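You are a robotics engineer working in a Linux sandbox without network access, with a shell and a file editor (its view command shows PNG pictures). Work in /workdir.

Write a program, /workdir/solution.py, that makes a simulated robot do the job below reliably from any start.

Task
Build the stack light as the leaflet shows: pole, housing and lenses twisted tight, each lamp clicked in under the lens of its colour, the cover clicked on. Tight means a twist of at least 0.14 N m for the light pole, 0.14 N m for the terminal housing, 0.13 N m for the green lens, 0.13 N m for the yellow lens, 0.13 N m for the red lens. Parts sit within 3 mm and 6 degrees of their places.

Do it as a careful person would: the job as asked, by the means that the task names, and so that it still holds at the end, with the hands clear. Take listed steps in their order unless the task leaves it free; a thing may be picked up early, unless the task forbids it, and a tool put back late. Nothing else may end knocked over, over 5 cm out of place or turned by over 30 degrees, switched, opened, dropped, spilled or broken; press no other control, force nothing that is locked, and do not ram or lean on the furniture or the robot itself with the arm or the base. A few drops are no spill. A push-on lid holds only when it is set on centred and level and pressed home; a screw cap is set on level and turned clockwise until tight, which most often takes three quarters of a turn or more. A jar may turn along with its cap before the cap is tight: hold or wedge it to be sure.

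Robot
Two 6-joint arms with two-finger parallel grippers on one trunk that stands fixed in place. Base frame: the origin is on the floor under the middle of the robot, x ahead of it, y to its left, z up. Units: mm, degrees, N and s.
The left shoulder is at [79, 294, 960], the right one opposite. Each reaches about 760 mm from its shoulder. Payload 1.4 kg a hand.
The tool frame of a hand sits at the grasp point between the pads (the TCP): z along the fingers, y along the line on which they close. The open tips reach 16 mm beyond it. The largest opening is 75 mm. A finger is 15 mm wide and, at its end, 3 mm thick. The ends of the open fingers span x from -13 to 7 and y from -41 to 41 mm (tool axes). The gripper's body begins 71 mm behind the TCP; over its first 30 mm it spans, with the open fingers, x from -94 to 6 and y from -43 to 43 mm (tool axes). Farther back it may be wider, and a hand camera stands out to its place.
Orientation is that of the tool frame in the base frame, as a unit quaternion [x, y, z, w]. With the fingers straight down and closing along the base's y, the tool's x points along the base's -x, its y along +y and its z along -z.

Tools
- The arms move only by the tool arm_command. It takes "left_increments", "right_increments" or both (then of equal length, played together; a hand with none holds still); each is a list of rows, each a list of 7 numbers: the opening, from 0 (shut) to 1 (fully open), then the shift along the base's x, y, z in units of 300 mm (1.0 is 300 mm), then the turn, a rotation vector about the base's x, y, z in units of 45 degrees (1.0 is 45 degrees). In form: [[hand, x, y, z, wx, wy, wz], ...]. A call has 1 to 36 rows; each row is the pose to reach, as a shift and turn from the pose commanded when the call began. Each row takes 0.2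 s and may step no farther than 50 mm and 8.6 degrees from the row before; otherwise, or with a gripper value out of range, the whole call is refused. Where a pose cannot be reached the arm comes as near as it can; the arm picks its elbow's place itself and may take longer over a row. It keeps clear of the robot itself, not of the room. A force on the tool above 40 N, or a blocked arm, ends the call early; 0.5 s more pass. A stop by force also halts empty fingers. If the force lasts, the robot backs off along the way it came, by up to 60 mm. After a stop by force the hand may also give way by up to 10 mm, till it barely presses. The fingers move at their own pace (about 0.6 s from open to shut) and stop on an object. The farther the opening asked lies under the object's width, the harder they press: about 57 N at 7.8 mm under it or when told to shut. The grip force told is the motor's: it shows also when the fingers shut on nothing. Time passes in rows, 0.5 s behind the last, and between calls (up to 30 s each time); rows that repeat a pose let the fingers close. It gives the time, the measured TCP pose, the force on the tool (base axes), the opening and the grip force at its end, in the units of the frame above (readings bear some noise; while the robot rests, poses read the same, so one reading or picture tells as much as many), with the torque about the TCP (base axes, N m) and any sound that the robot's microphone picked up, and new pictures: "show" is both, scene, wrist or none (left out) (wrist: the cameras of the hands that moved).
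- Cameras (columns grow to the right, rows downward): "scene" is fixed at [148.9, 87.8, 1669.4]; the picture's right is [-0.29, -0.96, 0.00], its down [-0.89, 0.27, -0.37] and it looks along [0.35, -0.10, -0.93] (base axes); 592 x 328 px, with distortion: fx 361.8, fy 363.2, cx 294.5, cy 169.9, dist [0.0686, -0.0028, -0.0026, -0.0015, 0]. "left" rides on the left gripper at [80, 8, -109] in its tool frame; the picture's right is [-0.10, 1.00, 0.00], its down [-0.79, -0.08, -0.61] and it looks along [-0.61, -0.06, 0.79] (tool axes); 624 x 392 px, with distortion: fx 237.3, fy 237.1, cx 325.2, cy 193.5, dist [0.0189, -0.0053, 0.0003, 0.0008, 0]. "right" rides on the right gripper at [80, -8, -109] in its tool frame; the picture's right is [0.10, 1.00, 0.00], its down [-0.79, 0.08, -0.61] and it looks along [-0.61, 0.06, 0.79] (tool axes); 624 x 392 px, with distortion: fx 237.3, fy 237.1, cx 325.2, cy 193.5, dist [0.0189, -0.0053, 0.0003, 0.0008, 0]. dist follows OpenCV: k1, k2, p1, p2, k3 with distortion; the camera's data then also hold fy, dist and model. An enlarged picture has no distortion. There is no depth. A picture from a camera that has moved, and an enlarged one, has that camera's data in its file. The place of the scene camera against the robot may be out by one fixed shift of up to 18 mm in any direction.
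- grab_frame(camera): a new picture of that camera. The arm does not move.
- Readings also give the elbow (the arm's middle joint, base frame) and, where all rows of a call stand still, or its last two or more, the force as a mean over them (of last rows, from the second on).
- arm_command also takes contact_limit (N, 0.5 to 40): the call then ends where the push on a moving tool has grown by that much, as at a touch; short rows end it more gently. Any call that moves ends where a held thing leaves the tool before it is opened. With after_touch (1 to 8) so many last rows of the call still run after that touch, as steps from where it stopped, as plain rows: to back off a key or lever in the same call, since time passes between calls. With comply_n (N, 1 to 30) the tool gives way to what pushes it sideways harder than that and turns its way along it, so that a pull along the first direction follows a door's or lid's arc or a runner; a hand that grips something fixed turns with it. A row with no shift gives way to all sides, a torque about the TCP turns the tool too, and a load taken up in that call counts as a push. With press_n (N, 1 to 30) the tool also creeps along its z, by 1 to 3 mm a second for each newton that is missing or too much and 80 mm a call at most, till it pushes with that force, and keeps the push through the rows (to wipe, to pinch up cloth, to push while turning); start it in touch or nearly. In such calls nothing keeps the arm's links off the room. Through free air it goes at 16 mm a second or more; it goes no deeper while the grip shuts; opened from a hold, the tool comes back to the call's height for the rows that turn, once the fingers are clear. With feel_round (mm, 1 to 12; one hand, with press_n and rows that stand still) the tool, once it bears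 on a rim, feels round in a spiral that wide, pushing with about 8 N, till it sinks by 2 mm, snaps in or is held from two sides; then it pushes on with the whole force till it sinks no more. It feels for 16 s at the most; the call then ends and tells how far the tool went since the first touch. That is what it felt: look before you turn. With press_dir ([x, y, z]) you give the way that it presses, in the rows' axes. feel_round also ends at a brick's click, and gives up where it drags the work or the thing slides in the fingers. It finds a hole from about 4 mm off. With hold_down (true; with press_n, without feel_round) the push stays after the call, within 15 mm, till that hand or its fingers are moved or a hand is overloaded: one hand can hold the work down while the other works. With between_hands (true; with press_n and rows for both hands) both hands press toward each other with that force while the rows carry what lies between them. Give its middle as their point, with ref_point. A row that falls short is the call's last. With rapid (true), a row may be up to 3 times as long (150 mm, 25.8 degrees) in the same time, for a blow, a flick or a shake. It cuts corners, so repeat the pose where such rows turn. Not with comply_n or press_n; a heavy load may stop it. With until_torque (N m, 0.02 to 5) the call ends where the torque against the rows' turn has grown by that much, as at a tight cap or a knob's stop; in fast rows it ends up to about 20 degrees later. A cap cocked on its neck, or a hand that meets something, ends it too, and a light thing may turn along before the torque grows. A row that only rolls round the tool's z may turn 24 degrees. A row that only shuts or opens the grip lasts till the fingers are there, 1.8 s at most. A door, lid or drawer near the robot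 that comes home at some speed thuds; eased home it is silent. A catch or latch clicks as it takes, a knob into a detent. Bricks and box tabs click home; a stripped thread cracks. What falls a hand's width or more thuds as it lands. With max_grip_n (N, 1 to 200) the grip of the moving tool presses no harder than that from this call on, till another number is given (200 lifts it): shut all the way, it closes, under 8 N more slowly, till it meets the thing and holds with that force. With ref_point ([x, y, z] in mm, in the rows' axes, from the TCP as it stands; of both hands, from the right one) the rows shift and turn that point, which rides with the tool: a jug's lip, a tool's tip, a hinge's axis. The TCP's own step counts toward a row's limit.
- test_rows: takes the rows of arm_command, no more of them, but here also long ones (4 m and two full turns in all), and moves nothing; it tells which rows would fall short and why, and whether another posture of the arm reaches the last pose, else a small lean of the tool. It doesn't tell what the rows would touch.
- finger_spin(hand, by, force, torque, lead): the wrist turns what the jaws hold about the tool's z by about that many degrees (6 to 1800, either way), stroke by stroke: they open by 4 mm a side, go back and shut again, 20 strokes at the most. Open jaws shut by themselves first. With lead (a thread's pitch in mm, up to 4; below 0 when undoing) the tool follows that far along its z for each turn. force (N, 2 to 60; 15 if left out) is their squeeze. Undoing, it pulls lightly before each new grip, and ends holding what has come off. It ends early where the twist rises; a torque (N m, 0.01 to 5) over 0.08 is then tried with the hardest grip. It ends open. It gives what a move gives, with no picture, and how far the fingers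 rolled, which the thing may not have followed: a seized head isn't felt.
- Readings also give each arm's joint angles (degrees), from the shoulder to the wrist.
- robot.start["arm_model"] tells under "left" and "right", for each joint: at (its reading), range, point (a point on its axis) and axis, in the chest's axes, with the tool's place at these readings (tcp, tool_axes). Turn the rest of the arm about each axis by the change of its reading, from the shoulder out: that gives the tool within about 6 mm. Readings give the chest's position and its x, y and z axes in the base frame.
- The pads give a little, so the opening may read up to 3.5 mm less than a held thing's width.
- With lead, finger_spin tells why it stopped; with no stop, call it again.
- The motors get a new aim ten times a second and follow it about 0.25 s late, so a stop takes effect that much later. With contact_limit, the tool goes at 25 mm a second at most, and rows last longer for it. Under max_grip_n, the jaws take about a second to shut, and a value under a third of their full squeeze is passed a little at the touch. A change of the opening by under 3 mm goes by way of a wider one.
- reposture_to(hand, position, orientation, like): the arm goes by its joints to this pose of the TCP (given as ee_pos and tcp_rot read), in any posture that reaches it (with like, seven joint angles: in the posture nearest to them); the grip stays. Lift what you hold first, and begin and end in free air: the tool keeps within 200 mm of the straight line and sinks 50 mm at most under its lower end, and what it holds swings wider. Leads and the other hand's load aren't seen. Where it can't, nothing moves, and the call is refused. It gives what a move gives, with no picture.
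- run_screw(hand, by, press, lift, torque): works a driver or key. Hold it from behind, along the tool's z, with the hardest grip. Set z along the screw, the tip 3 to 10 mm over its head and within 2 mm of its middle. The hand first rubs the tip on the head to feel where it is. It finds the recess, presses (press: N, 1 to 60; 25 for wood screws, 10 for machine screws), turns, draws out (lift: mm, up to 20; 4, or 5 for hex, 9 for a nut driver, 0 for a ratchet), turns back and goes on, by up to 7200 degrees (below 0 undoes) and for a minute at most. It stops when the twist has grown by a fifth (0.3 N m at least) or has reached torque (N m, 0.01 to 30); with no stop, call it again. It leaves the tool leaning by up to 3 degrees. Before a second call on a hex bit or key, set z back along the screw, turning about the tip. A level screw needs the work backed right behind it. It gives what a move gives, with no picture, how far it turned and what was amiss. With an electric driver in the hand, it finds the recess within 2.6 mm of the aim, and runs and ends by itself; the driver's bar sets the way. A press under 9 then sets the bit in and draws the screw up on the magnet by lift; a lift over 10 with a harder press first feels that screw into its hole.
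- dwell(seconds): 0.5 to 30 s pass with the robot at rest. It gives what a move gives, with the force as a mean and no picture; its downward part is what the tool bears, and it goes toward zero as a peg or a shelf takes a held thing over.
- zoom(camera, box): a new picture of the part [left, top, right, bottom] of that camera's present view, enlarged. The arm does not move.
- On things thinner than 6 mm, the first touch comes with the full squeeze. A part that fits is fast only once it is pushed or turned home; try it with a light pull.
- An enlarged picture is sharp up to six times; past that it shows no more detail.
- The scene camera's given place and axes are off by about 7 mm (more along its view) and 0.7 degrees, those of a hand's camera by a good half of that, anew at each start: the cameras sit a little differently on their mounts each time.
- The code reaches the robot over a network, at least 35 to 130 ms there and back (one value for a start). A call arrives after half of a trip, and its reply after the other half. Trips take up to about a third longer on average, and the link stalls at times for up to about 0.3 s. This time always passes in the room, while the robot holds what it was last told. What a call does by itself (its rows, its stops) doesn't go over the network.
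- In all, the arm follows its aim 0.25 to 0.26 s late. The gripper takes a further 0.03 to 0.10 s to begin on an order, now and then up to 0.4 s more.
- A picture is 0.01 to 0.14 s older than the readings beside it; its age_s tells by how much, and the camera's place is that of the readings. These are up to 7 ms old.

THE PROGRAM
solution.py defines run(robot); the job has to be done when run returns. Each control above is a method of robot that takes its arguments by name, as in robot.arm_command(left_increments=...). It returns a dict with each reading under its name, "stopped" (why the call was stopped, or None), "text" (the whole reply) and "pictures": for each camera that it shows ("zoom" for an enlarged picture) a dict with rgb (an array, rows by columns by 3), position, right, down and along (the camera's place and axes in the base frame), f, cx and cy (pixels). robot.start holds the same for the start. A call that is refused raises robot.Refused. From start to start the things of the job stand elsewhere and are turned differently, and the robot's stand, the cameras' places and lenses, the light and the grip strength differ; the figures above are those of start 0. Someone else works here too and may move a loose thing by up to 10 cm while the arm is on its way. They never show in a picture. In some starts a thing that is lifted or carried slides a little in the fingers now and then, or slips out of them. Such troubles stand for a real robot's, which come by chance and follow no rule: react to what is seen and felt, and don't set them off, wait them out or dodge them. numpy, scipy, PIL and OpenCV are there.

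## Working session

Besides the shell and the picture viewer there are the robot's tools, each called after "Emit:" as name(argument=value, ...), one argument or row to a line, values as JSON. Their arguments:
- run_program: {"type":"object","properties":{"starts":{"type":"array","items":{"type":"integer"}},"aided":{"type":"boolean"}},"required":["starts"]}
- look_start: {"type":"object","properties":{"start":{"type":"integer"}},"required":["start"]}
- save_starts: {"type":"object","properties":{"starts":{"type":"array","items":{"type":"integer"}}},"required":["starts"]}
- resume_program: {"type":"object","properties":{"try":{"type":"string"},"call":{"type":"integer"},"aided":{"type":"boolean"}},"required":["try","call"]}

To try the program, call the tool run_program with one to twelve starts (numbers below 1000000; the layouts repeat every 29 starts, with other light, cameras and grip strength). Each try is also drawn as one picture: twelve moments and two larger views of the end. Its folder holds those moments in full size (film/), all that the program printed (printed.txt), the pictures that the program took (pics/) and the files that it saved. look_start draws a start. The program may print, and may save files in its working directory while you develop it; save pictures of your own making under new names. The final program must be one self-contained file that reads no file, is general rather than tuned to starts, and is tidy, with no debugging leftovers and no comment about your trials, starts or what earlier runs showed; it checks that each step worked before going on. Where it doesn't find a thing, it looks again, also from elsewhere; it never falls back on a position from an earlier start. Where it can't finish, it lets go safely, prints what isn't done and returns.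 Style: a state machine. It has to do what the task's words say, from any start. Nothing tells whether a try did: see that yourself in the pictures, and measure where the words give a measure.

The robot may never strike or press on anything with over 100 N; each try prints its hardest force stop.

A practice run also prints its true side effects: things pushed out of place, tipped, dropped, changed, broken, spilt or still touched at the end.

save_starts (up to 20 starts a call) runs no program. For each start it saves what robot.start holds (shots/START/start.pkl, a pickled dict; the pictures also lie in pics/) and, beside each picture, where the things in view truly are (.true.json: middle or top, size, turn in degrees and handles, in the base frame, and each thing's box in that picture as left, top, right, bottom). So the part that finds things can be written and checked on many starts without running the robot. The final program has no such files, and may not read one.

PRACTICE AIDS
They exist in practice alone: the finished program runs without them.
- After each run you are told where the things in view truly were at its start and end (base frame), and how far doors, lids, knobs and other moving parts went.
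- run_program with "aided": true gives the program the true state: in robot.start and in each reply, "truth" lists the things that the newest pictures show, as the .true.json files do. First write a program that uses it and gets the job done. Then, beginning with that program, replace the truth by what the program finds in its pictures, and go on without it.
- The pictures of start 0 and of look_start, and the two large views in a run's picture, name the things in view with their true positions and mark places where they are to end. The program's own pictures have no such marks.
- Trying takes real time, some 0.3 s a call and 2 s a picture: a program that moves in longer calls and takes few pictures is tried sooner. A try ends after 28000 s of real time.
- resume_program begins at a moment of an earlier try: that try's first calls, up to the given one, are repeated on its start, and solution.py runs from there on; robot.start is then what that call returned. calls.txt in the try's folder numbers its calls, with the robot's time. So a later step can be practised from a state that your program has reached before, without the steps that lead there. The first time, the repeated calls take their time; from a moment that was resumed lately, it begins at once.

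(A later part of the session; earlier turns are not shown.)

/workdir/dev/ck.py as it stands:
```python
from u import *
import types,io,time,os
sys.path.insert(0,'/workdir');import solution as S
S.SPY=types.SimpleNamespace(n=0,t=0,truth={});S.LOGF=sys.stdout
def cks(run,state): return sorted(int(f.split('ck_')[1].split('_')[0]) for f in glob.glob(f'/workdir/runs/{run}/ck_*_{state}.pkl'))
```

```bash
cd /workdir; cat src/e_rig.py
```

```text
Sighting = namedtuple("Sighting", "score shot part pixel radius middle axis")


def best_claim(sightings, tolerance):
    """The strongest set of sightings of one part that agree within tolerance degrees, and its strength."""
    middles = np.array([each.middle for each in sightings])
    eyes = np.array([each.shot.arm.camera()[:3, 3] for each in sightings])
    best = [], 0
    for first in sightings:
        angles = np.degrees(np.linalg.norm(unit(first.middle - eyes) - unit(middles - eyes), axis=1)) / tolerance
        votes = sorted(((each.score * (1 - angle ** 2 / 2), each) for each, angle in zip(sightings, angles)
                        if each.part is first.part and each.axis is first.axis and angle < 1),
                       key=lambda vote: -vote[0])
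        strength = sum(weight * 0.85 ** k for k, (weight, _) in enumerate(votes))
        if strength > best[1] and len({each.shot for _, each in votes}) > 1:
            best = [each for _, each in votes], strength
    return best


class Shot:
    """A picture from a hand's camera, with the arms as they stood when it was taken."""

    def __init__(self, arm, picture):
        self.arm, self.other = copy.copy(arm), copy.copy(arm.rig.other(arm))
        self.view, self.sighted = View.of(picture, arm.gains), {}

    def scene(self, layout=None):
        """Both grippers and the parts of a layout, in the camera's frame."""
        back = inverse(self.arm.camera())
        return Scene([self.solid(part, *place) for part, place in (layout or {}).items()],
                     [apply(back @ arm.tool(), hull) for arm in (self.arm, self.other) for hull in hand_hulls(arm.opening)])

    def solid(self, part, base, axis):
        """A part at this place, in the camera's frame."""
        back = inverse(self.arm.camera())
        return part.profile, apply(back, base), back[:3, :3] @ axis

    def pixels(self, points):
        local = apply(inverse(self.arm.camera()), points)
        return self.view.pixels(np.maximum(local, [-np.inf, -np.inf, 1]))

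    def ground(self, pixels, height):
        """Where the rays of pixels come down to a height over the table, and their depth there."""
        camera = self.arm.camera()
        rays = self.view.rays(pixels) @ camera[:3, :3].T
        depth = (TABLE_Z + height - camera[2, 3]) / np.minimum(rays[..., 2], -1e-3)
        return camera[:3, 3] + rays * depth[..., None], depth

    def materials(self):
        materials = self.view.materials()
        materials[self.scene().mask(self.view) | ~self.view.contains(lattice((0, 0), self.view.size), 1)] = HIDDEN
        return materials

    def vacant(self, part, layout):
        """Whether the picture shows bare table where the part should be in sight."""
        pixels = np.argwhere(grown(Scene([self.solid(part, *layout[part])], []).mask(self.view), -3))[:, ::-1]
        rays = self.view.rays(pixels)
        if not self.view.contains(self.pixels(part.middle(*layout[part]))):
            return False
        clear = self.scene(layout).cast(rays)[0] >= hit_solid(*self.solid(part, *layout[part]), rays)[0]
        seen = self.materials[pixels[clear, 1], pixels[clear, 0]]
        return (seen == TABLE).sum() > 15 + 0.5 * (seen != HIDDEN).sum()

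    def hollow(self, top, radius):
        """How many times darker a level face is just inside its far rim than on it, as the wall of a recess is."""
        away = heading(top - self.arm.camera()[:3, 3])
        spokes = np.array([level(away + angle) for angle in range(-45, 46, 3)])
        rings = top + spokes * np.reshape([radius - 2, radius - 6], (2, 1, 1))
        rim, wall = np.median(sample(self.view.rgb, self.pixels(rings)).sum(2), axis=1) + 3
        return rim / wall

    def likeness(self, part, base, axis, reach):
        """How much the picture looks like the part standing free near this place, and the shift in pixels to there."""
        solid = self.solid(part, base, axis)
        rim = self.view.pixels(contours(*solid, 4)[0])
        if not self.view.contains(rim, -30).all():
            return 0, np.zeros(2)
        low, high = (rim.min(0) - 7).astype(int), (rim.max(0) + 8).astype(int)
        drawn = Scene([solid], []).cast(self.view.rays(lattice(low, high)))[1]
        seen = sample(self.materials, lattice(low - reach, high + reach), cv2.INTER_NEAREST)

        def share(zone, materials):
            hits = cv2.matchTemplate(np.float32(np.isin(seen, materials)), np.float32(zone), cv2.TM_CCORR)
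            return np.clip(hits / max(zone.sum(), 1), 0, 1)

        inside = drawn != TABLE
        main = [material for material in (BLACK, STEEL, *TINTS.values()) if (drawn == material).sum() > 0.15 * inside.sum()]
        body = np.isin(drawn, main)
        score = (share(grown(inside, 6) & ~grown(inside, 2), [TABLE]) ** 0.7 * share(body & ~grown(body, -3), main)
                 * (1 - share(grown(inside, 3) & ~grown(inside, 1), main + list(TINTS.values()))) ** 2)
        for material in main:
            score *= share(drawn == material, [material])
        return score.max(), np.array(np.unravel_index(score.argmax(), score.shape)[::-1]) - reach

    def blobs(self, part):
        """The pixels and radii of the patches that have about the part's colour and size."""
        shades = [part.profile[1, 2] if part.radius > 10 else part.profile[-1, 2]] + [BLACK] * int(part.radius > 20)
        thickness = inset(grown(grown(np.isin(self.materials, shades), 1), -1))
        rows, columns = np.nonzero((thickness > 1) & (thickness == cv2.dilate(thickness, np.ones((9, 9)))))
        peaks, thickness, found = np.c_[columns, rows], thickness[rows, columns], []
        radii = part.radius * self.view.focal / self.ground(peaks, part.height / 2)[1]
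        for k in np.argsort(-thickness):
            if (0.3 < thickness[k] / radii[k] < 1.6 and radii[k] > part.radius * self.view.focal / 800
                    and all(apart(peaks[k], other) > 0.7 * radii[k] for other, _ in found)):
                found.append((peaks[k], radii[k]))
        return found

    def sightings(self, part, axes):
        """Where the picture seems to show the part resting on the table with one of these axes."""
        found = []
        for (pixel, radius), axis in itertools.product(self.blobs(part), axes):
            for reach in (int(radius) + 4, 3):
                score, shift = self.likeness(part, *part.resting(self.ground(pixel, part.stature(axis))[0], axis), reach)
                pixel = pixel + shift
                if score < 0.12:
                    break
            else:
                found = [each for each in found if each.axis is not axis or apart(each.pixel, pixel) > radius / 2]
                found.append(Sighting(score, self, part, pixel, radius, self.ground(pixel, part.stature(axis))[0], axis))
        return found


def trace(*args): pass


class Rig:
    """The robot together with all that is known of it and of the parts."""

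    def __init__(self, robot):
        self.robot, self.belief, self.parts = robot, Belief(), kit()
        self.arms = [Arm(self, hand) for hand in SIDE]
        self.clicked = False

    def call(self, control, **arguments):
        reply = getattr(self.robot, control)(**arguments)
        self.clicked |= "snap" in (reply.get("heard") or "")
        if "left_ee_pos" in reply:
            for arm in self.arms:
                arm.read(reply)
        return reply

    def regain(self, stopped):
        """Make the motors of both arms aim at where they stand, after a stop of one has left their aims unknown."""
        for arm in self.arms:
            arm.aim, arm.press = arm.q.copy(), min(arm.press, 0.0)
        for arm in (self.other(stopped), stopped):
            tool = arm.chain.forward(arm.aim)
            with contextlib.suppress(self.robot.Refused):
                self.call("reposture_to", hand=arm.hand, position=tool[:3, 3].tolist(),
                          orientation=Rotation.from_matrix(tool[:3, :3]).as_quat().tolist())

    def other(self, arm):
        return self.arms[arm is self.arms[0]]

    def nearest(self, point):
        """Both arms, first the one nearer to a point."""
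        return sorted(self.arms, key=lambda arm: apart(arm.chain.base, point))

    def held(self, arm):
        return next((part for part in self.parts if part.found and part.holder is arm), None)

    def frame(self, holder):
        """The frame in which a holder keeps its part."""
        if holder is None:
            return np.eye(4)
        if isinstance(holder, Arm):
            return holder.tool()
        base, axis = self.place(holder)
        return pose(rot(np.degrees([-axis[1], axis[0], 0])), base)

    def place(self, part):
        """The middle of a part's underside, and its axis."""
        frame, state = self.frame(part.holder), self.belief[part]
        return apply(frame, state[:3]), frame[:3, :3] @ unit(state[3:])

    def middle(self, part):
        return part.middle(*self.place(part))

    def seat(self, part):
        """The place that a part has when it is home on the light."""
        base, axis = self.place(part.under)
        return base + axis * (part.under.height - part.overlap), axis

    def gap(self, part):
        """How far a part is above its seat, and how far beside it."""
        seat, axis = self.seat(part)
        offset = self.place(part)[0] - seat
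        return offset @ axis, np.linalg.norm(np.cross(offset, axis))

    def purchase(self, part):
        """How far the fingertips reach down past the top of a held part."""
        return (self.middle(part) - apply(part.holder.tool(), TIP))[2] + part.stature(self.place(part)[1])

    def layout(self):
        """The places of the parts that are neither missing nor in a hand."""
        return {part: self.place(part) for part in self.parts if part.found and not isinstance(part.holder, Arm)}

    def put(self, part, holder, base, axis, spread, lean):
        """Believe the part to be here, within spread mm along the holder's axes and lean degrees."""
        back = inverse(self.frame(holder))
        part.found, part.holder = True, holder
        self.belief.reset(part, np.r_[apply(back, base), back[:3, :3] @ axis], np.zeros(6))
        self.doubt(part, spread, lean)

    def doubt(self, part, spread, lean=0.0, slide=0.0):
        """Allow that the part has shifted, leant, or slid along its own axis."""
        self.belief.loosen(part, np.r_[spread, np.radians([lean] * 3)])
        self.belief.loosen(part, np.r_[self.belief[part][3:] * slide, 0, 0, 0][None])

    def drag(self, part, shift):
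        """Believe a part on the table to have been dragged by about this shift."""
        self.belief[part][:2] += shift[:2]
        self.doubt(part, (1 - UP) * (3 + np.linalg.norm(shift) / 2))

    def rest(self, part, spot, axis, spread):
        """Believe the part to rest on the table within spread mm of a spot; if it lies, it may be turned a little."""
        self.put(part, None, *part.resting(spot, axis), [spread, spread, 0.05], 0.05)
        swivel = 0.2 * np.cross(UP, axis)
        self.belief.loosen(part, np.r_[-swivel * part.height / 2, swivel][None])

    def take(self, part, arm):
        """Believe the part to be in a hand, whose jaws have centred and squared it."""
        tool = arm.tool()
        jaws, middle, axis = tool[:3, 1], self.middle(part), self.place(part)[1]
        axis = np.sign(axis @ jaws) * jaws if abs(axis @ jaws) > 0.5 else unit(axis - jaws * (axis @ jaws))
        middle -= jaws * (jaws @ (middle - tool[:3, 3]))
        self.put(part, arm, middle - axis * part.height / 2, axis, [0.4, 0.25, 0.4], 0.5)

    def lose(self, part):
        """Note that the part is gone from where it last was."""
        self.rest(part, self.middle(part), UP, 0)
        part.found = part.fast = part.sought = False

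    def shoot(self, arm, points=None):
        """A new picture from a hand's camera, enlarged around some points if they are given."""
        if points is not None:
            whole = self.robot.start["pictures"][arm.hand]
            size = np.array(whole["rgb"].shape[1::-1])
            local = apply(inverse(arm.camera()), points)
            pixels = local[:, :2] / np.maximum(local[:, 2:], 1) * whole["f"] + [whole["cx"], whole["cy"]]
            half = size * max(((np.ptp(pixels, axis=0) + 16) / size).max(), 1 / 6) / 2
            if half[0] < 0.4 * size[0]:
                middle = np.clip((pixels.min(0) + pixels.max(0)) / 2, half, size - half)
                corners = [int(round(v)) for v in np.r_[middle - half, middle + half]]
                return Shot(arm, self.call("zoom", camera=arm.hand, box=corners)["pictures"]["zoom"])
        return Shot(arm, self.call("grab_frame", camera=arm.hand)["pictures"][arm.hand])

    def balance(self, shots):
        """Find the gains that give the table one colour in both cameras, and apply them to these shots."""
        spots = box(range(350, 651, 20), range(-200, 201, 20), [TABLE_Z])
        for arm in self.arms:
            own, colours = [shot for shot in shots if shot.arm.hand == arm.hand], []
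            for shot in own:
                pixels = shot.pixels(spots)
                free = shot.view.contains(pixels) & (shot.scene().cast(shot.view.rays(pixels))[1] == TABLE)
                colours += list(sample(shot.view.rgb, pixels[None])[0][free])
            colour = np.median(colours, axis=0)
            for _ in range(3):
                off = np.linalg.norm((tones(colours) - tones(colour)) * [0.3, 1, 1], axis=1)
                colour = np.mean(np.array(colours)[off <= np.median(off)], axis=0)
            arm.gains = COLOURS[TABLE] / colour
            for shot in own:
                shot.view = View(shot.view.rgb * arm.gains, shot.view.focal, shot.view.centre)

    def locate(self, shots, axes, tolerance):
        """Find missing parts where several shots agree within tolerance degrees, learn from that and return them."""
        missing, accepted = [part for part in self.parts if not part.found], []
        for part, shot in itertools.product(missing, shots):
            if part not in shot.sighted:
                scene = shot.scene(self.layout())
                shot.sighted[part] = [each for each in shot.sightings(part, axes)
                                      if scene.cast(shot.view.rays(each.pixel))[1] == TABLE]
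        while sightings := [each for part in missing if not part.found for shot in shots for each in shot.sighted[part]]:
            claim, strength = best_claim(sightings, tolerance)
            if strength < 0.6:
                break
            trace('claim', claim, strength, sightings, tolerance)
            self.rest(claim[0].part, claim[0].middle, claim[0].axis, 40)
            accepted += claim
            for used, part in itertools.product(claim, missing):
                used.shot.sighted[part] = [each for each in used.shot.sighted[part]
                                           if apart(each.pixel, used.pixel) > 1.2 * used.radius]
        if accepted:
            self.belief.learn(lambda: np.ravel([each.shot.pixels(self.middle(each.part)) - each.pixel
                                                for each in accepted]) / 2)
            self.confirm(shots, {each.part for each in accepted})
        return [part for part in missing if part.found]

    def confirm(self, shots, parts):
        """Observe some shots, and drop those of some newly found parts whose outlines don't match."""
        matches = []
        for shot in shots:
            shot.arm.unsettle(0.0)
            matches.append(self.observe(shot))
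            shot.arm.unsettle(0.0)
        for part in parts:
            if np.median([scores[part] for scores in matches if part in scores] or 0) < Fit.MATCH:
                self.lose(part)

    def refit(self, shot, part, guesses, spread):
        """Take the guess at a part's spot and axis that suits a picture best; the part is missing if none does."""
        before, trials = self.belief.saved(), []
        for spot, axis in guesses:
            self.rest(part, spot, axis, spread)
            trials.append((self.observe(shot).get(part, 0), self.belief.saved()))
            self.belief.restore(before)
        score, best = max(trials, key=lambda trial: trial[0])
        trace('refit', np.array([trial[0] for trial in trials]))
        if score > Fit.MATCH:
            self.belief.restore(best)
        else:
            self.lose(part)

    def identify(self, shot, part):
        """Tell from an enlarged picture how a part rests. The cover's outline is alike either way up."""
        self.refit(shot, part, [(self.middle(part), axis) for axis in RESTS], 6)
        if part.found and part is self.parts[-1] and not lies(self.place(part)[1]):
            trace('hollow', shot.hollow(self.middle(part) + UP * part.height / 2, part.radius))
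            flipped = shot.hollow(self.middle(part) + UP * part.height / 2, part.radius) > 1.5
            self.rest(part, self.middle(part), -UP if flipped else UP, 2)

    def observe(self, shot):
        """Fit the known parts to a picture and learn from it; returns how well each part in sight matched (0 to 1)."""
        parts, scene = [part for part in self.parts if part.found], shot.scene()
        for arm in self.arms:
            arm.unsettle(0.99)

        def state():
            back = inverse(shot.arm.camera())
            return np.ravel([(apply(back, base), back[:3, :3] @ axis) for base, axis in map(self.place, parts)])

        def outline(view):
            scene.solids = [(part.profile, *at) for part, at in zip(parts, state().reshape(-1, 2, 3))]
            found = {}
            for k, solid in enumerate(scene.solids):
                edges = scene.edges(view, solid)
                if len(edges) >= 10:
                    slopes, lever, axis = edges.slopes(), edges.points - solid[1], solid[2]
                    found[k] = edges, np.c_[slopes, np.cross(np.cross(lever, slopes), axis)]
            return found

        scores = Fit(self.belief, state, outline).run(shot.view)
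        trace('observe', shot, outline, parts, scores)
        return {parts[k]: score for k, score in scores.items()}

    def track(self, shot, part):
        """Observe a picture, and take the part to have slid or been pushed if it then matches clearly better."""
        before = self.belief.saved()
        scores = self.observe(shot)
        if scores.get(part, 1) > 0.8:
            return scores
        held, best, bar = isinstance(part.holder, Arm), self.belief.saved(), max(scores[part] + 0.12, Fit.MATCH)
        slides = range(9, int(self.purchase(part)) + 5, 9) if held and scores[part] < 0.65 else []
        for slide in (0, *slides):
            self.belief.restore(before)
            if part.holder is None:
                self.doubt(part, [12, 12, 0])
            else:
                self.belief[part][:3] -= slide * self.frame(part.holder)[2, :3]
                self.doubt(part, [2, 0.3, 2], 3, 4)
            others = self.observe(shot)
            if others.get(part, 0) > (max(bar, 0.72) if slide else bar) and not (held and self.purchase(part) < -3):
                trace('JUMP', part.name, scores[part], others[part], (self.belief.mean - before[0])[self.belief.slots[part]])
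                scores, best, bar = others, self.belief.saved(), others[part] + 0.03
        self.belief.restore(best)
        return scores

    def observe_fingers(self, shot):
        """Learn where the camera sits on the hand from the outline of the open fingers."""
        arm = shot.arm

        def outline(view):
            points, tangents = [], []
            for side in (-1, 1):
                corners = apply(inverse(arm.mount()), (FINGER_OUTLINE + [0, arm.opening / 2, 0]) * [1, side, 1])
                for a, b in zip(corners, corners[1:]):
                    count = 2 + int(np.linalg.norm(view.pixels(b) - view.pixels(a)) / 2.5)
                    points += list(np.linspace(a, b, 2 * count + 1)[1::2])
                    tangents += [side * (b - a)] * count
            edges = Edges(view, np.array(points), np.array(tangents))
            return {0: (edges, -np.c_[edges.slopes(), np.radians(np.cross(edges.points, edges.slopes()))])}

        return Fit(self.belief, lambda: self.belief[arm.hand, "mount"].copy(), outline).run(shot.view).get(0, 0)
```

```bash
cd /workdir; cat dev/l.sh; cat runs/030_start224/printed.txt; ls runs/030_start224; W=170 dev/l.sh 030_start224 0 130 2>/dev/null | head -90
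```

```text
#!/bin/bash
# l.sh run from to [exclude regex]
awk -v a=$2 -v b=$3 '($1+0>=a && $1+0<=b) || $1!~/^[0-9]+$/' /workdir/runs/$1/log.txt | grep -Ev "${4:-xxxx}" | cut -c1-${W:-150}
pick (light foot): stopped in row 9 (right hand): the force on the tool passed its limit a
set_down (light foot): stopped in row 23 (right hand): the arm was blocked; the commanded 
set_down (light foot): stopped in row 17 (right hand): the arm was blocked; the commanded 
set_down (light foot): stopped in row 18 (right hand): the arm was blocked; the commanded 
set_down (light foot): stopped in row 16 (right hand): the arm was blocked; the commanded 
set_down (light foot): stopped in row 18 (right hand): the arm was blocked; the commanded 
The stack light is built.
calls.txt
ck_101_recover.pkl
ck_102_plan.pkl
ck_102_put_back.pkl
ck_102_set_down.pkl
ck_116_fetch.pkl
ck_116_pick.pkl
ck_116_plan.pkl
ck_150_set_down.pkl
ck_165_fetch.pkl
ck_165_pick.pkl
ck_165_plan.pkl
ck_176_set_down.pkl
ck_189_fetch.pkl
ck_189_pick.pkl
ck_189_plan.pkl
ck_199_set_down.pkl
ck_212_fetch.pkl
ck_212_pick.pkl
ck_212_plan.pkl
ck_230_set_on.pkl
ck_249_twist.pkl
ck_356_fetch.pkl
ck_356_pick.pkl
ck_356_plan.pkl
ck_379_set_on.pkl
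ck_38_fetch.pkl
ck_38_pick.pkl
ck_38_plan.pkl
ck_407_twist.pkl
ck_508_fetch.pkl
ck_508_pick.pkl
ck_508_plan.pkl
ck_518_set_on.pkl
ck_539_press.pkl
ck_545_fetch.pkl
ck_545_pick.pkl
ck_545_plan.pkl
ck_556_set_on.pkl
ck_586_twist.pkl
ck_608_fetch.pkl
ck_608_pick.pkl
ck_608_plan.pkl
ck_60_recover.pkl
ck_619_set_on.pkl
ck_62_fetch.pkl
ck_62_pick.pkl
ck_62_plan.pkl
ck_637_press.pkl
ck_643_fetch.pkl
ck_643_pick.pkl
ck_643_plan.pkl
ck_654_set_on.pkl
ck_672_twist.pkl
ck_694_fetch.pkl
ck_694_pick.pkl
ck_694_plan.pkl
ck_705_set_down.pkl
ck_717_fetch.pkl
ck_717_pick.pkl
ck_717_plan.pkl
ck_727_set_on.pkl
ck_75_set_down.pkl
ck_762_press.pkl
ck_768_fetch.pkl
ck_768_pick.pkl
ck_768_plan.pkl
ck_78_recover.pkl
ck_79_plan.pkl
ck_79_put_back.pkl
ck_79_set_down.pkl
ck_804_set_on.pkl
ck_82_recover.pkl
ck_844_twist.pkl
ck_84_plan.pkl
ck_84_put_back.pkl
ck_84_set_down.pkl
ck_867_fetch.pkl
ck_867_pick.pkl
ck_867_plan.pkl
ck_87_recover.pkl
ck_880_set_on.pkl
ck_88_plan.pkl
ck_88_put_back.pkl
ck_88_set_down.pkl
ck_901_press.pkl
ck_907_finish.pkl
ck_907_plan.pkl
ck_96_recover.pkl
ck_98_plan.pkl
ck_98_put_back.pkl
ck_98_set_down.pkl
film
film.png
log.pkl
log.txt
o0038.jpg
o0042.jpg
o0043.jpg
o0046.jpg
o0057.jpg
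o0065.jpg
o0066.jpg
o0068.jpg
o0073.jpg
o0090.jpg
o0091.jpg
o0093.jpg
o0104.jpg
o0105.jpg
o0107.jpg
o0113.jpg
o0115.jpg
o0116.jpg
o0120.jpg
o0121.jpg
o0124.jpg
o0135.jpg
o0144.jpg
o0153.jpg
o0154.jpg
o0156.jpg
o0162.jpg
o0164.jpg
o0165.jpg
o0168.jpg
o0169.jpg
o0171.jpg
o0174.jpg
o0178.jpg
o0179.jpg
o0181.jpg
o0186.jpg
o0188.jpg
o0189.jpg
o0191.jpg
o0192.jpg
o0194.jpg
o0197.jpg
o0201.jpg
o0202.jpg
o0204.jpg
o0209.jpg
o0211.jpg
o0212.jpg
o0214.jpg
o0215.jpg
o0217.jpg
o0220.jpg
o0224.jpg
o0232.jpg
o0233.jpg
o0235.jpg
o0237.jpg
o0238.jpg
o0241.jpg
o0242.jpg
o0245.jpg
o0246.jpg
o0252.jpg
o0253.jpg
o0254.jpg
o0255.jpg
o0258.jpg
o0259.jpg
o0274.jpg
o0275.jpg
o0290.jpg
o0291.jpg
o0307.jpg
o0308.jpg
o0325.jpg
o0326.jpg
o0344.jpg
o0345.jpg
o0355.jpg
o0356.jpg
o0360.jpg
o0361.jpg
o0364.jpg
o0375.jpg
o0381.jpg
o0382.jpg
o0384.jpg
o0386.jpg
o0387.jpg
o0389.jpg
o0390.jpg
o0395.jpg
o0396.jpg
o0399.jpg
o0400.jpg
o0403.jpg
o0404.jpg
o0411.jpg
o0412.jpg
o0413.jpg
o0414.jpg
o0417.jpg
o0418.jpg
o0433.jpg
o0434.jpg
o0449.jpg
o0450.jpg
o0464.jpg
o0465.jpg
o0480.jpg
o0481.jpg
o0496.jpg
o0497.jpg
o0507.jpg
o0508.jpg
o0511.jpg
o0512.jpg
o0514.jpg
o0516.jpg
o0520.jpg
o0521.jpg
o0523.jpg
o0525.jpg
o0526.jpg
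o0528.jpg
o0529.jpg
o0534.jpg
o0535.jpg
o0538.jpg
o0539.jpg
o0544.jpg
o0545.jpg
o0548.jpg
o0549.jpg
o0551.jpg
o0554.jpg
o0558.jpg
o0559.jpg
o0561.jpg
o0563.jpg
o0564.jpg
o0566.jpg
o0567.jpg
o0572.jpg
o0573.jpg
o0578.jpg
o0579.jpg
o0582.jpg
o0583.jpg
o0590.jpg
o0591.jpg
o0592.jpg
o0593.jpg
o0596.jpg
o0597.jpg
o0607.jpg
o0608.jpg
o0611.jpg
o0612.jpg
o0614.jpg
o0617.jpg
o0621.jpg
o0622.jpg
o0624.jpg
o0626.jpg
o0627.jpg
o0629.jpg
o0630.jpg
o0634.jpg
o0635.jpg
o0642.jpg
o0643.jpg
o0646.jpg
o0647.jpg
o0649.jpg
o0652.jpg
o0656.jpg
o0657.jpg
o0659.jpg
o0661.jpg
o0662.jpg
o0664.jpg
o0665.jpg
o0668.jpg
o0669.jpg
o0676.jpg
o0677.jpg
o0678.jpg
o0679.jpg
o0682.jpg
o0683.jpg
o0693.jpg
o0694.jpg
o0697.jpg
o0698.jpg
o0700.jpg
o0703.jpg
o0707.jpg
o0708.jpg
o0710.jpg
o0717.jpg
o0719.jpg
o0720.jpg
o0722.jpg
o0725.jpg
o0729.jpg
o0730.jpg
o0732.jpg
o0734.jpg
o0735.jpg
o0737.jpg
o0738.jpg
o0743.jpg
o0744.jpg
o0749.jpg
o0750.jpg
o0755.jpg
o0756.jpg
o0767.jpg
o0768.jpg
o0772.jpg
o0773.jpg
o0776.jpg
o0787.jpg
o0796.jpg
o0806.jpg
o0807.jpg
o0809.jpg
o0811.jpg
o0812.jpg
o0814.jpg
o0815.jpg
o0820.jpg
o0821.jpg
o0826.jpg
o0827.jpg
o0832.jpg
o0833.jpg
o0840.jpg
o0841.jpg
o0848.jpg
o0849.jpg
o0850.jpg
o0851.jpg
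o0854.jpg
o0855.jpg
o0866.jpg
o0867.jpg
o0870.jpg
o0871.jpg
o0873.jpg
o0878.jpg
o0882.jpg
o0883.jpg
o0885.jpg
o0887.jpg
o0888.jpg
o0890.jpg
o0891.jpg
o0896.jpg
o0897.jpg
o0900.jpg
o0901.jpg
o0906.jpg
o0907.jpg
pics
printed.txt
solution.py
sp_38.pkl
0 0s STATE survey F  
38 65s claim y 14 5.02 [510.74 150.87 757.  ] [0. 0. 1.]
38 65s claim C 17 4.62 [429.3    8.86 747.5 ] [0. 0. 1.]
38 65s claim g 13 4.13 [513.59 116.79 757.  ] [0. 0. 1.]
38 65s claim H 11 3.39 [403.5  231.73 760.  ] [0. 0. 1.]
38 65s claim G 11 3.33 [307.36  27.45 766.  ] [0. 0. 1.]
38 65s claim P 13 3.15 [517.01 102.03 769.5 ] [0. 0. 1.]
38 65s claim Y 10 3.08 [355.55 153.29 766.  ] [0. 0. 1.]
38 65s claim R 11 2.13 [638.58  44.03 766.  ] [0. 0. 1.]
38 65s claim r 7 1.99 [247.5  156.22 757.  ] [0. 0. 1.]
38 65s claim F 11 1.82 [737.24 -25.44 754.5 ] [0. 0. 1.]
38 65s obs left x1.0 H1.00 G0.94 y0.35 Y0.96 C1.00
38 65s obs right x1.0 F0.89 H1.00 G0.96 Y0.98 r1.00 R1.00 C1.00
38 65s obs left x1.0 F1.00 H0.95 g1.00 G0.87 y0.74 Y0.99 r1.00 C1.00
38 65s obs left x1.0 F0.84 P0.83 g1.00 y0.87 R0.98 C0.97
38 65s obs left x1.0 F0.87 P0.78 g1.00 y0.87 R0.99 C1.00
38 65s obs left x1.0 P0.86 H0.98 g1.00 G0.98 y0.77 Y1.00 r1.00 R0.97 C1.00
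38 65s obs left x1.0 F1.00 P0.79 H1.00 g1.00 G0.83 y0.81 Y0.98 R1.00 C1.00
38 65s obs left x1.0 F0.94 P0.83 H1.00 g0.90 G0.96 y0.57 Y1.00 r1.00 R0.96 C1.00
38 65s obs left x1.0 F0.93 P0.88 H1.00 g1.00 G0.99 y0.64 Y0.96 r1.00 R1.00 C1.00
38 65s obs left x1.0 F1.00 P0.93 H1.00 g1.00 G0.99 y0.73 Y0.98 R1.00 C1.00
38 65s obs left x1.0 F0.89 P0.87 y0.75 R1.00
38 65s obs right x1.0 F0.93 P0.94 g1.00 G0.98 Y1.00 C1.00
38 65s obs right x1.0 F0.90 P0.85 H1.00 g1.00 G0.98 y0.91 Y0.97 R1.00 C1.00
38 65s obs right x1.0 F0.90 P0.79 H1.00 g1.00 G0.83 y0.92 Y0.99 R1.00 C0.97
38 65s obs right x1.0 F1.00 G0.95 Y1.00 C1.00
38 65s obs right x1.0 P0.91 g1.00 G0.88 y0.83 Y1.00 R1.00 C1.00
38 65s obs right x1.0 F1.00 P0.55 H1.00 G0.97 Y1.00 r1.00 R1.00 C1.00
38 65s obs right x1.0 F0.92 P0.84 H0.96 G0.99 Y1.00 r1.00 R0.94 C1.00
38 65s obs right x1.0 P0.76 g1.00 G0.98 y1.00 Y1.00 R0.98 C1.00
38 65s obs right x1.0 F0.94 R0.99
38 65s STATE plan F  
38 65s STATE fetch F  
38 65s STATE pick F F right t48>48 [330. 285. 740.   0.   0.   1.] 
42 102s obs right x1.0 F0.94 R0.81
43 102s obs right x1.7 F0.90 R0.75
43 102s pickmiss [-7.2  -6.22 58.16]
46 105s obs right x2.0 F0.64
46 105s obs right x2.0 F0.91
46 105s JUMP light foot 0.64 0.91 [ 1.95  1.42 -0.   -0.    0.   -0.  ]
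46 105s pickmiss [ 0.14 -2.93 25.07]
50 114s settle r [-0.04 -1.56  1.31 -0.51  0.05  0.1 ] [ 1.56  0.1  10.22] 2.0 [14.87  6.54  1.5 ] 0.0
52 120s settle r [ 0.07  0.84 -1.77  0.49 -0.07  0.02] [2.12 2.06 1.38] 2.0 [14.93  6.54  1.49] 0.0
54 126s settle r [ 0.15  0.64 -0.4  -1.52  0.01  0.06] [ 3.48  3.43 -0.63] 2.0 [14.93  6.54  1.51] 0.0
56 131s settle r [ 0.09  2.01 -3.36  0.42 -0.05  0.06] [ 4.52  3.27 -0.8 ] 2.0 [14.97  6.55  1.5 ] 0.0
57 131s obs right x2.2 F0.27
57 131s obs right x2.2 F0.96
57 131s JUMP light foot 0.27 0.96 [ 4.21  0.35  0.    0.   -0.    0.  ]
57 131s pickmiss [0.73 2.97 0.28]
58 134s REPLY ['stopped in row 9 (right hand): the force on the tool passed its limit at 40 N (the readings are from after the stop); the commanded pose is now the measur
60 136s PRINT pick (light foot): stopped in row 9 (right hand): the force on the tool passed its limit at 40 N (the readings are from after the stop); the commanded pose 
60 136s STATE recover F  
62 140s STATE plan F  
62 140s STATE fetch F  
62 140s STATE pick F F right t54>54 [330. 285. 740.   0.   0.   1.] 
65 143s obs right x1.0 F0.96 R0.85
66 143s obs right x1.0 F0.97 R0.85
66 143s pickmiss [ 6.45  5.11 78.14]
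68 146s obs right x2.1 F0.08
68 146s obs right x2.1 F0.95
68 146s JUMP light foot 0.08 0.95 [-5.17 -0.55 -0.   -0.    0.   -0.  ]
68 146s pickmiss [ 4.04  1.24 27.76]
70 153s settle r [ 0.05 -1.13  1.54 -1.03 -0.02  0.01] [-0.72  0.42  5.07] 2.0 [14.26  6.27  1.58] 0
71 157s settle r [-0.21  0.06 -1.    0.01 -0.09 -0.07] [ 5.02 -0.2   6.33] 2.0 [14.37  6.31  1.58] 0
72 162s settle r [-0.1  -0.3   1.38 -1.78  0.02 -0.03] [ 0.37 -1.27 -0.95] 2.0 [14.28  6.24  1.58] 0
73 162s obs right x2.3 F0.97
73 162s pickmiss [ 1.03 -1.7  -0.08]
74 164s clasp 33.1 34.0
75 170s STATE set_down F  
76 175s REPLY ['stopped in row 23 (right hand): the arm was blocked; the commanded pose is now the measured one']
78 177s PRINT set_down (light foot): stopped in row 23 (right hand): the arm was blocked; the commanded pose is now the measured one
78 177s STATE recover F  
79 181s STATE plan F  
79 181s STATE put_back F  
79 181s STATE set_down F  
80 186s REPLY ['stopped in row 17 (right hand): the arm was blocked; the commanded pose is now the measured one']
82 188s PRINT set_down (light foot): stopped in row 17 (right hand): the arm was blocked; the commanded pose is now the measured one
82 188s STATE recover F  
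84 195s STATE plan F  
84 195s STATE put_back F  
84 195s STATE set_down F  
85 200s REPLY ['stopped in row 18 (right hand): the arm was blocked; the commanded pose is now the measured one']
87 202s PRINT set_down (light foot): stopped in row 18 (right hand): the arm was blocked; the commanded pose is now the measured one
87 202s STATE recover F  
88 206s STATE plan F  
88 206s STATE put_back F  
88 206s STATE set_down F  
90 208s obs right x1.0 F0.82 P0.90 g1.00 y1.00 R0.99
91 208s obs right x2.3 F0.84 P0.81 g1.00 y0.96 R0.98
91 208s inhand [17.66  0.   21.81 -0.81  0.   -0.58]
```

```bash
cd /workdir; sed -n 1,130p src/b_vision.py
```

```text
# ------------------------------------------------------------------ shapes

TABLE_Z = 740.0
TABLE, BLACK, HOLE, STEEL, BEIGE, GREEN, YELLOW, RED, OTHER, HIDDEN = range(10)
COLOURS = np.array([[160, 148, 122], [48, 48, 50], [12, 12, 12], [160, 160, 162], [150, 140, 120],
                    [30, 105, 60], [205, 150, 20], [150, 32, 30], [0, 0, 0], [0, 0, 0]], float)
TINTS = {"green": GREEN, "yellow": YELLOW, "red": RED}


def stud(z, face):
    return [(5.8, z, face), (5.8, z + 7, STEEL), (5, z + 7, STEEL), (5, z + 9, STEEL), (0, z + 9, STEEL)]


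def neck(z):
    return [(25.05, z, BLACK), (21.4, z, BLACK), (21.4, z + 4.4, BLACK), (20.2, z + 6, BLACK),
            (5.6, z + 6, BLACK), (0, z + 6, HOLE)]


def lamp_profile(tint):
    return [(5.1, 0, BEIGE), (5.1, 9, BEIGE), (7.85, 9, BEIGE), (7.85, 12, BEIGE), (7.85, 27, tint),
            (6.05, 30.6, tint), (3.9, 32.5, tint), (2.1, 33.5, tint), (0, 34, tint)]


class Part:
    """A part of the kit: a solid of revolution, in rows of radius, height and the material up to that corner.

    When home, its underside lies overlap mm below the top of the part under it. The fingertips hold it
    at grip_height. Its holder is None on the table, else the arm that grips it or the part that it sits on.
    """

    def __init__(self, name, profile, weight, grip_height, under=None, overlap=0, torque=None):
        self.name, self.weight, self.grip_height = name, weight, grip_height
        self.under, self.overlap, self.torque = under, overlap, torque
        self.profile = np.array([(0, 0, BLACK)] + profile, float)
        self.radius, self.height = self.profile[:, :2].max(0)
        self.width = 2 * self.profile[self.profile[:, 1] > grip_height, 0].max()
        self.storey = under.storey + under.height - overlap if under else 0
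        self.found = self.sought = self.fast = False
        self.holder = None

    def middle(self, base, axis):
        return base + axis * self.height / 2

    def stature(self, axis):
        """How high its middle is over the table when it rests there with this axis."""
        return self.radius if lies(axis) else self.height / 2

    def resting(self, spot, axis):
        """Its place when it rests on the table with its middle over a spot."""
        return np.r_[spot[:2], TABLE_Z + self.stature(axis)] - axis * self.height / 2, axis


def kit():
    """The parts in the order in which the leaflet builds them."""
    foot = Part("light foot", [(45, 0, BLACK), (45, 9, BLACK), (42, 12, BLACK), (17, 12, BLACK), (17, 19, BLACK),
                               (16, 20, BLACK)] + stud(20, BLACK), 6.5, 14.5)
    pole = Part("light pole", [(12.5, 0, STEEL), (12.5, 50, STEEL)] + stud(50, STEEL), 0.8, 22, foot, 9, 0.14)
    parts = [foot, pole, Part("terminal housing", [(25.05, 0, BLACK)] + neck(34), 0.7, 12, pole, 9, 0.14)]
    for colour, tint in TINTS.items():
        parts += [Part(colour + " lamp", lamp_profile(tint), 0.1, 17, parts[-1], 9),
                  Part(colour + " lens", [(25.05, 0, tint), (25.05, 40, tint)] + neck(46), 0.7, 18, parts[-1], 6, 0.13)]
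    cover = [(25.05, 0, BLACK), (25.05, 14, BLACK), (24.2, 15, BLACK), (0, 15, BLACK)]
    return parts + [Part("top cover", cover, 0.2, 4, parts[-1], 6)]


LYING = [level(angle) for angle in range(0, 360, 30)]
RESTS = [UP, -UP] + LYING  # the axes that a fallen part may have
FULL_OPENING = 75.0
TIP = np.array([0, 0, 15])  # between the fingertips, in tool axes

# A finger in tool axes, with y counted outward from its pad: its outline, and two hulls that fill it.
FINGER_OUTLINE = np.array([(-35, 0.7, -18.8), (-6.7, -0.2, 15), (5.3, 0, 16.4), (7.4, 2, 14.1),
                           (8.6, 6.2, -14.7), (9.2, 20.1, -49.4)])
FINGER_WAIST = [(8.6, 6.2, -14.7), (8.6, 0.3, -14.7), (-31.6, 0.6, -14.7), (-31.6, 6.2, -14.7)]
FINGER_HULLS = [np.array(FINGER_WAIST + [(-6.7, -0.2, 15), (-6.7, 2, 15), (5.3, 0, 16.4), (7.4, 2, 14.1)]),
                np.array(FINGER_WAIST + [(9.3, 22, -53), (10, 24, -72), (10, 1, -72), (-80, 1, -72),
                                         (-80, 24, -72)])]
PALM = box((-94, 11), (-45, 45), (-135, -64))


def nominal_mount(hand):
    """Where a hand's camera is meant to sit in the tool frame."""
    side = SIDE[hand]
    return pose(rot([0, 0, 90 + 5.6 * side]) @ rot([-37.75, 0, 0]), [80.2, 7.85 * side, -109])


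def opening_for(width):
    return min(width + 30, FULL_OPENING)


def hand_hulls(opening):
    """Convex point sets that make up a gripper, in tool axes."""
    return [PALM] + [(hull + [0, opening / 2, 0]) * [1, side, 1] for hull in FINGER_HULLS for side in (-1, 1)]


# ------------------------------------------------------------------ vision


def tones(rgb):
    """Log brightness and two log colour ratios, which shading hardly changes."""
    log = np.log(np.asarray(rgb, np.float32) + 20)
    return np.stack([log.mean(-1), 1.5 * (log[..., 0] - log[..., 1]),
                     1.5 * (log[..., :2].mean(-1) - log[..., 2])], -1)


TONES = tones(COLOURS)


def sample(image, pixels, method=cv2.INTER_LINEAR):
    pixels = pixels.astype(np.float32)
    return cv2.remap(image, pixels[..., 0], pixels[..., 1], method, borderMode=cv2.BORDER_REPLICATE)


def grown(mask, radius):
    """A mask widened by so many pixels, or narrowed if that is below 0."""
    disc = cv2.getStructuringElement(cv2.MORPH_ELLIPSE, (2 * abs(radius) + 1,) * 2)
    return (cv2.dilate if radius > 0 else cv2.erode)(mask.astype(np.uint8), disc) > 0


def inset(mask):
    """How many pixels each pixel lies inside a mask."""
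    return cv2.distanceTransform(mask.astype(np.uint8), cv2.DIST_L2, cv2.DIST_MASK_PRECISE)


class View:
    """A picture without distortion, with its pinhole model."""

    def __init__(self, rgb, focal, centre):
```

```bash
cd /workdir; cat dev/ev.py | head -60; python3 dev/ev.py 030 | cut -c1-200 | head -70; cat dev/t36.py; cat dev/t25.py
```

```text
import sys,glob,re
for d in sorted(glob.glob(f'/workdir/runs/{sys.argv[1]}*'),key=lambda d:int(d.split('start')[1])):
    L=open(d+'/log.txt').read().split('\n');print('==',d[14:],L[-2][:60]);st='';lo='';snd=''
    for i,l in enumerate(L):
        w=l.split()
        if 'STATE' in l: st=w[3]+' '+w[4]
        if ' obs ' in l: lo=l
        if 'heard' in l: snd+=f" {w[0]}:{st[:2]}{st[-1]}:{re.search('heard: ([a-z, ]*)',l)[1]}"
        if 'JUMP' in l: print('  ',st,l[:100])
        if 'PRINT' in l and 'built' not in l and 'Not done' not in l:
            q=re.findall(r'\w\?\[[^]]*\]t\d+',L[i+1]);print('  ',w[0],st,l.split('): ',1)[-1][:60].replace(' from its place',''),'|',' '.join(lo.split()[3:])[:60] if 'gone' in l or 'seen' in l else re.sub('.*can: ','',L[i-1])[:90] if 'REPLY' in L[i-1] and 'reach' in l else '',*q)
    print('   sounds',snd)
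== 030_start219 778 1574s real 2075.89 cpu 97.94
   sounds  376:prg:snap 558:pry:snap 677:ser:snap 770:seC:snap
== 030_start222 704 1394s real 1924.62 cpu 122.51
   207 pick H the terminal housing is gone | left x2.3 H0.04 g1.00 G1.00
   sounds  379:prg:snap 498:pry:snap 598:ser:snap 697:prC:snap
== 030_start224 909 1848s real 2301.51 cpu 122.28
   pick F 46 105s JUMP light foot 0.64 0.91 [ 1.95  1.42 -0.   -0.    0.   -0.  ]
   pick F 57 131s JUMP light foot 0.27 0.96 [ 4.21  0.35  0.    0.   -0.    0.  ]
   60 pick F stopped in row 9 (right hand): the force on the tool passed  | 
   pick F 68 146s JUMP light foot 0.08 0.95 [-5.17 -0.55 -0.   -0.    0.   -0.  ]
   78 set_down F stopped in row 23 (right hand): the arm was blocked; the com | 
   82 set_down F stopped in row 17 (right hand): the arm was blocked; the com | 
   87 set_down F stopped in row 18 (right hand): the arm was blocked; the com | 
   96 set_down F stopped in row 16 (right hand): the arm was blocked; the com | 
   101 set_down F stopped in row 18 (right hand): the arm was blocked; the com | 
   pick F 135 303s JUMP terminal housing 0.56 0.92 [-0.14 -1.41  0.    0.   -0.    0.  ]
   sounds  540:prg:snap 637:sey:snap 762:ser:snap 902:prC:snap
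== 030_start225 723 1468s real 1933.47 cpu 99.59
   twist H 341 720s JUMP terminal housing 0.71 0.84 [ 0.05  0.02  0.   -0.    0.02  0.  ]
   sounds  408:seg:snap 509:sey:snap 626:prr:snap 715:seC:snap
== 030_start226 743 1576s real 2111.96 cpu 106.13
   201 pick H the terminal housing is gone | left x2.3 H0.00 g1.00 R0.93
   sounds  396:seg:snap 538:pry:snap 626:ser:snap 735:seC:snap
== 030_start227 759 1562s real 2056.3 cpu 109.68
   694 pick C the top cover is gone | left x2.9 F0.83 C0.00
   sounds  379:seg:snap 498:pry:snap 592:ser:snap 752:prC:snap
== 030_start228 752 1506s real 2021.79 cpu 100.46
   48 set_down F no free way was found | 
   sounds  402:seg:snap 544:pry:snap 649:prr:snap 744:seC:snap
== 030_start229 735 1522s real 2063.39 cpu 107.65
   sounds  370:seg:snap 522:sey:snap 611:ser:snap 728:prC:snap
== 030_start230 793 1631s real 2178.06 cpu 102.25
   52 set_down F no free way was found | 
   sounds  413:seg:snap 547:sey:snap 654:ser:snap 785:seC:snap
== 030_start231 748 1519s real 2057.17 cpu 102.04
   sounds  363:seg:snap 455:sey:snap 597:ser:snap 741:prC:snap
== 030_start232 689 1422s real 1999.69 cpu 95.93
   sounds  353:seg:snap 473:sey:snap 584:ser:snap 681:seC:snap
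== 030_start248 727 1415s real 1930.86 cpu 97.81
   sounds  355:seg:snap 499:sey:snap 621:ser:snap 719:seC:snap
from ck import *
import re
for d in sorted(glob.glob('/workdir/runs/02[6-9]_*')+glob.glob('/workdir/runs/03*'),key=lambda d:int(d.split('start')[1])%29):
    run=d.split('/')[-1];out=[]
    for n in cks(run,'pick'):
        job,st=S.restore(run,n,'pick');t=job.transfer
        if t.part is job.foot and t.pick.tilt>33: out.append(f'{t.pick.arm.hand[0]} r{S.apart(t.pick.place[0],t.pick.arm.chain.base):.0f} t{t.pick.tilt} el{t.pick.postures[0][2]:.0f}>{t.pick.postures[-1][2]:.0f} | r{S.apart(t.place[0],t.pick.arm.chain.base):.0f} {t.drop.postures[0].round()}')
    if out: print(run[9:],int(run[9:])%29,*out,open(d+'/log.txt').read().count('blocked')//2)
from u import *
def show(run,a,b,name='light foot',h='left'):
    L=load(run);print(run)
    for n in range(a,b+1):
        c,k,r=L[n];t=[(t['centre'],t['tilt']) for t in r.get('truth',[]) if t['name']==name]
        if h+'_ee_pos' in r: print(n,c[:5],len(k.get(h+'_increments',[])),r['time'],r[h+'_ee_pos'],r[h+'_opening'],r[h+'_grip_force'],r[h+'_contact_force'],np.delete(r[h+'_joint angles'],2)[1:4],t if r['pictures'] else '',(r.get('stopped') or '')[11:50])
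        else: print(n,c,t)
if __name__=='__main__': show(sys.argv[1],int(sys.argv[2]),int(sys.argv[3]),*sys.argv[4:])
```

```bash
cd /workdir/dev; timeout 500 python3 t36.py | cut -c1-220; python3 t25.py 030_start224 74 116 "light foot" right | cut -c1-200
```

```text
206 3 l r660 t48 el52>49 | r342 [ 33.  24. 155. -44.  77. -11.] 0
19 19 l r662 t48 el55>51 | r300 [ 19.  28. 133.  20.  42. -90.] 1
108 21 r r692 t48 el42>37 | r644 [67. 64. 67.  1. 91.  2.] 1
224 21 r r693 t48 el42>37 | r644 [67. 63. 69.  0. 91.  1.] r r701 t54 el49>46 | r644 [ 67.  62.  76. -12.  91.   1.] 5
110 23 l r637 t41 el54>49 | r335 [ -0.  21. 145. -16. 118.  38.] 0
23 23 l r637 t41 el54>49 | r335 [-21.  21. 145. -16.  62. -39.] 0
226 23 l r636 t41 el54>49 | r335 [-18.  20. 149. -24.  70. -25.] 0
27 27 l r684 t48 el42>38 | r295 [ -3.  17. 166. -44. 116.  26.] 0
27 27 l r684 t48 el42>38 | r295 [ -3.  18. 166. -44. 116.  25.] 1
201 27 r r621 t41 el54>48 | r340 [ 31.  33. 119.  25.  49. -85.] 0
230 27 l r684 t48 el42>38 | r295 [ -3.  17. 166. -44. 116.  26.] 0
030_start224
74 arm_c 4 163.9 [688.8, -28.5, 785.1] 33.1 50.7 [-2.1, -0.9, 0.0] [70.9 56.7 -7.1]  
75 arm_c 25 169.5 [588.5, -71.0, 946.8] 33.1 50.0 [3.0, 1.5, -4.2] [46.1 53.2 42.3]  
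76 arm_c 23 175.3 [311.8, 278.5, 847.0] 33.1 50.0 [-0.8, 0.0, -5.4] [51.9 75.9 -3.3]  row 23 (right hand): the arm was blocke
77 repos 0 176.1 [309.8, 274.4, 839.6] 33.1 49.2 [0.2, -0.4, -5.6] [52.2 76.1 -2.3]  
78 repos 0 176.9 [304.8, 265.5, 828.4] 33.1 49.7 [-0.3, 0.6, -4.9] [52.4 76.3  0.5]  
79 arm_c 19 181.3 [274.2, 195.4, 944.8] 33.1 49.6 [0.0, 0.6, -5.6] [36.5 69.5 36.7]  
80 arm_c 17 185.9 [490.8, -6.3, 843.6] 33.1 49.9 [0.1, 1.4, -5.2] [ 32.  113.3 -20.7]  row 17 (right hand): the arm was blocke
81 repos 0 186.7 [486.0, -9.6, 835.7] 33.1 49.8 [-0.3, 0.4, -5.3] [ 32.3 113.5 -19.4]  
82 repos 0 187.5 [478.8, -14.6, 827.0] 33.1 50.0 [1.0, -0.5, -5.8] [ 32.5 113.6 -17. ]  
83 arm_c 18 191.7 [413.6, -57.4, 922.5] 33.1 50.4 [0.4, 0.3, -6.4] [ 13.1 108.2  22.1]  
84 arm_c 14 195.1 [346.5, -375.7, 1071.0] 33.1 49.6 [0.0, -0.7, -6.1] [-15.  101.   58.3]  
85 arm_c 18 199.9 [488.4, -5.7, 841.5] 33.1 49.8 [-0.4, 0.1, -5.0] [ 32.1 113.5 -20.4]  row 18 (right hand): the arm was blocke
86 repos 0 200.7 [484.5, -8.3, 835.7] 33.1 50.4 [0.3, -0.6, -5.2] [ 32.3 113.6 -19.4]  
87 repos 0 201.5 [475.6, -13.7, 824.8] 33.1 50.8 [-1.1, 0.1, -4.7] [ 32.5 114.  -17. ]  
88 arm_c 17 205.5 [413.3, -55.0, 918.2] 33.1 49.6 [0.9, 1.5, -6.1] [ 13.8 108.2  21.6]  
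89 arm_c 11 208.4 [499.4, 22.1, 860.5] 33.1 49.7 [-0.1, -0.8, -6.6] [ 33.7 108.9 -21.1]  
90 grab_frame []
91 zoom []
92 arm_c 11 211.9 [497.8, 19.8, 799.5] 33.1 50.4 [-0.3, -0.9, -6.3] [ 42.6 111.4 -32.7]  
93 grab_frame []
94 arm_c 16 216.8 [492.3, 15.9, 784.1] 33.1 50.2 [0.5, 0.6, -1.3] [ 43.9 111.2 -31.3]  row 16 (right hand): the arm was blocke
95 repos 0 217.5 [492.1, 15.8, 783.9] 33.1 49.6 [0.5, 0.7, -2.6] [ 44.  111.3 -31.3]  
96 repos 0 218.3 [491.5, 16.2, 783.5] 33.1 50.0 [0.6, -0.5, -0.3] [ 44.  111.3 -31.2]  
97 arm_c 19 222.7 [418.8, -41.5, 884.7] 33.1 50.3 [0.3, 0.9, -7.1] [ 19.3 109.3  15.4]  
98 arm_c 15 226.3 [345.5, -373.0, 1070.5] 33.1 50.3 [0.9, 0.8, -6.7] [-15.3 101.3  58.4]  
99 arm_c 18 231.4 [485.7, -7.5, 838.9] 33.1 49.7 [0.1, 0.2, -5.2] [ 32.  113.8 -20.1]  row 18 (right hand): the arm was blocke
100 repos 0 232.2 [482.8, -9.2, 834.5] 33.1 50.0 [-0.6, -0.6, -4.9] [ 32.2 113.9 -19.2]  
101 repos 0 233.0 [474.1, -14.8, 822.9] 33.1 50.0 [0.0, 0.4, -5.4] [ 32.5 114.  -16.6]  
102 arm_c 17 237.0 [411.7, -56.8, 915.9] 33.1 50.3 [0.3, -0.2, -6.4] [ 13.7 108.6  21.7]  
103 arm_c 11 239.8 [497.2, 14.6, 859.7] 33.1 50.0 [-0.4, -0.1, -5.9] [ 33.  110.  -21.2]  
104 grab_frame []
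105 zoom []
106 arm_c 11 243.3 [501.8, 15.8, 799.9] 33.1 49.7 [0.6, 0.4, -6.7] [ 42.7 109.4 -29.3]  
107 grab_frame []
108 arm_c 17 247.9 [500.8, 15.6, 796.4] 33.1 50.3 [-0.8, -0.3, -6.7] [ 43.1 109.5 -29.5]  
109 arm_c 11 250.7 [501.8, 16.9, 787.0] 33.1 50.2 [0.3, 0.0, -5.9] [ 44.9 109.2 -31.2]  
110 arm_c 3 251.9 [500.5, 16.7, 784.0] 33.1 50.0 [1.7, 1.2, -2.3] [ 45.2 109.2 -31. ]  
111 arm_c 4 253.5 [500.5, 16.7, 784.1] 63.1 0.1 [0.2, -0.7, -1.3] [ 45.2 109.2 -31. ]  
112 arm_c 10 256.1 [501.4, 17.5, 852.1] 63.1 0.1 [1.6, 0.7, -0.7] [ 35.  107.4 -19.1]  
113 grab_frame []
114 arm_c 0 260.9 [501.3, 17.5, 852.2] 63.1 0.1 [0.6, 0.9, -0.8] [ 35.  107.4 -19.1]  
115 grab_frame []
116 zoom []
```

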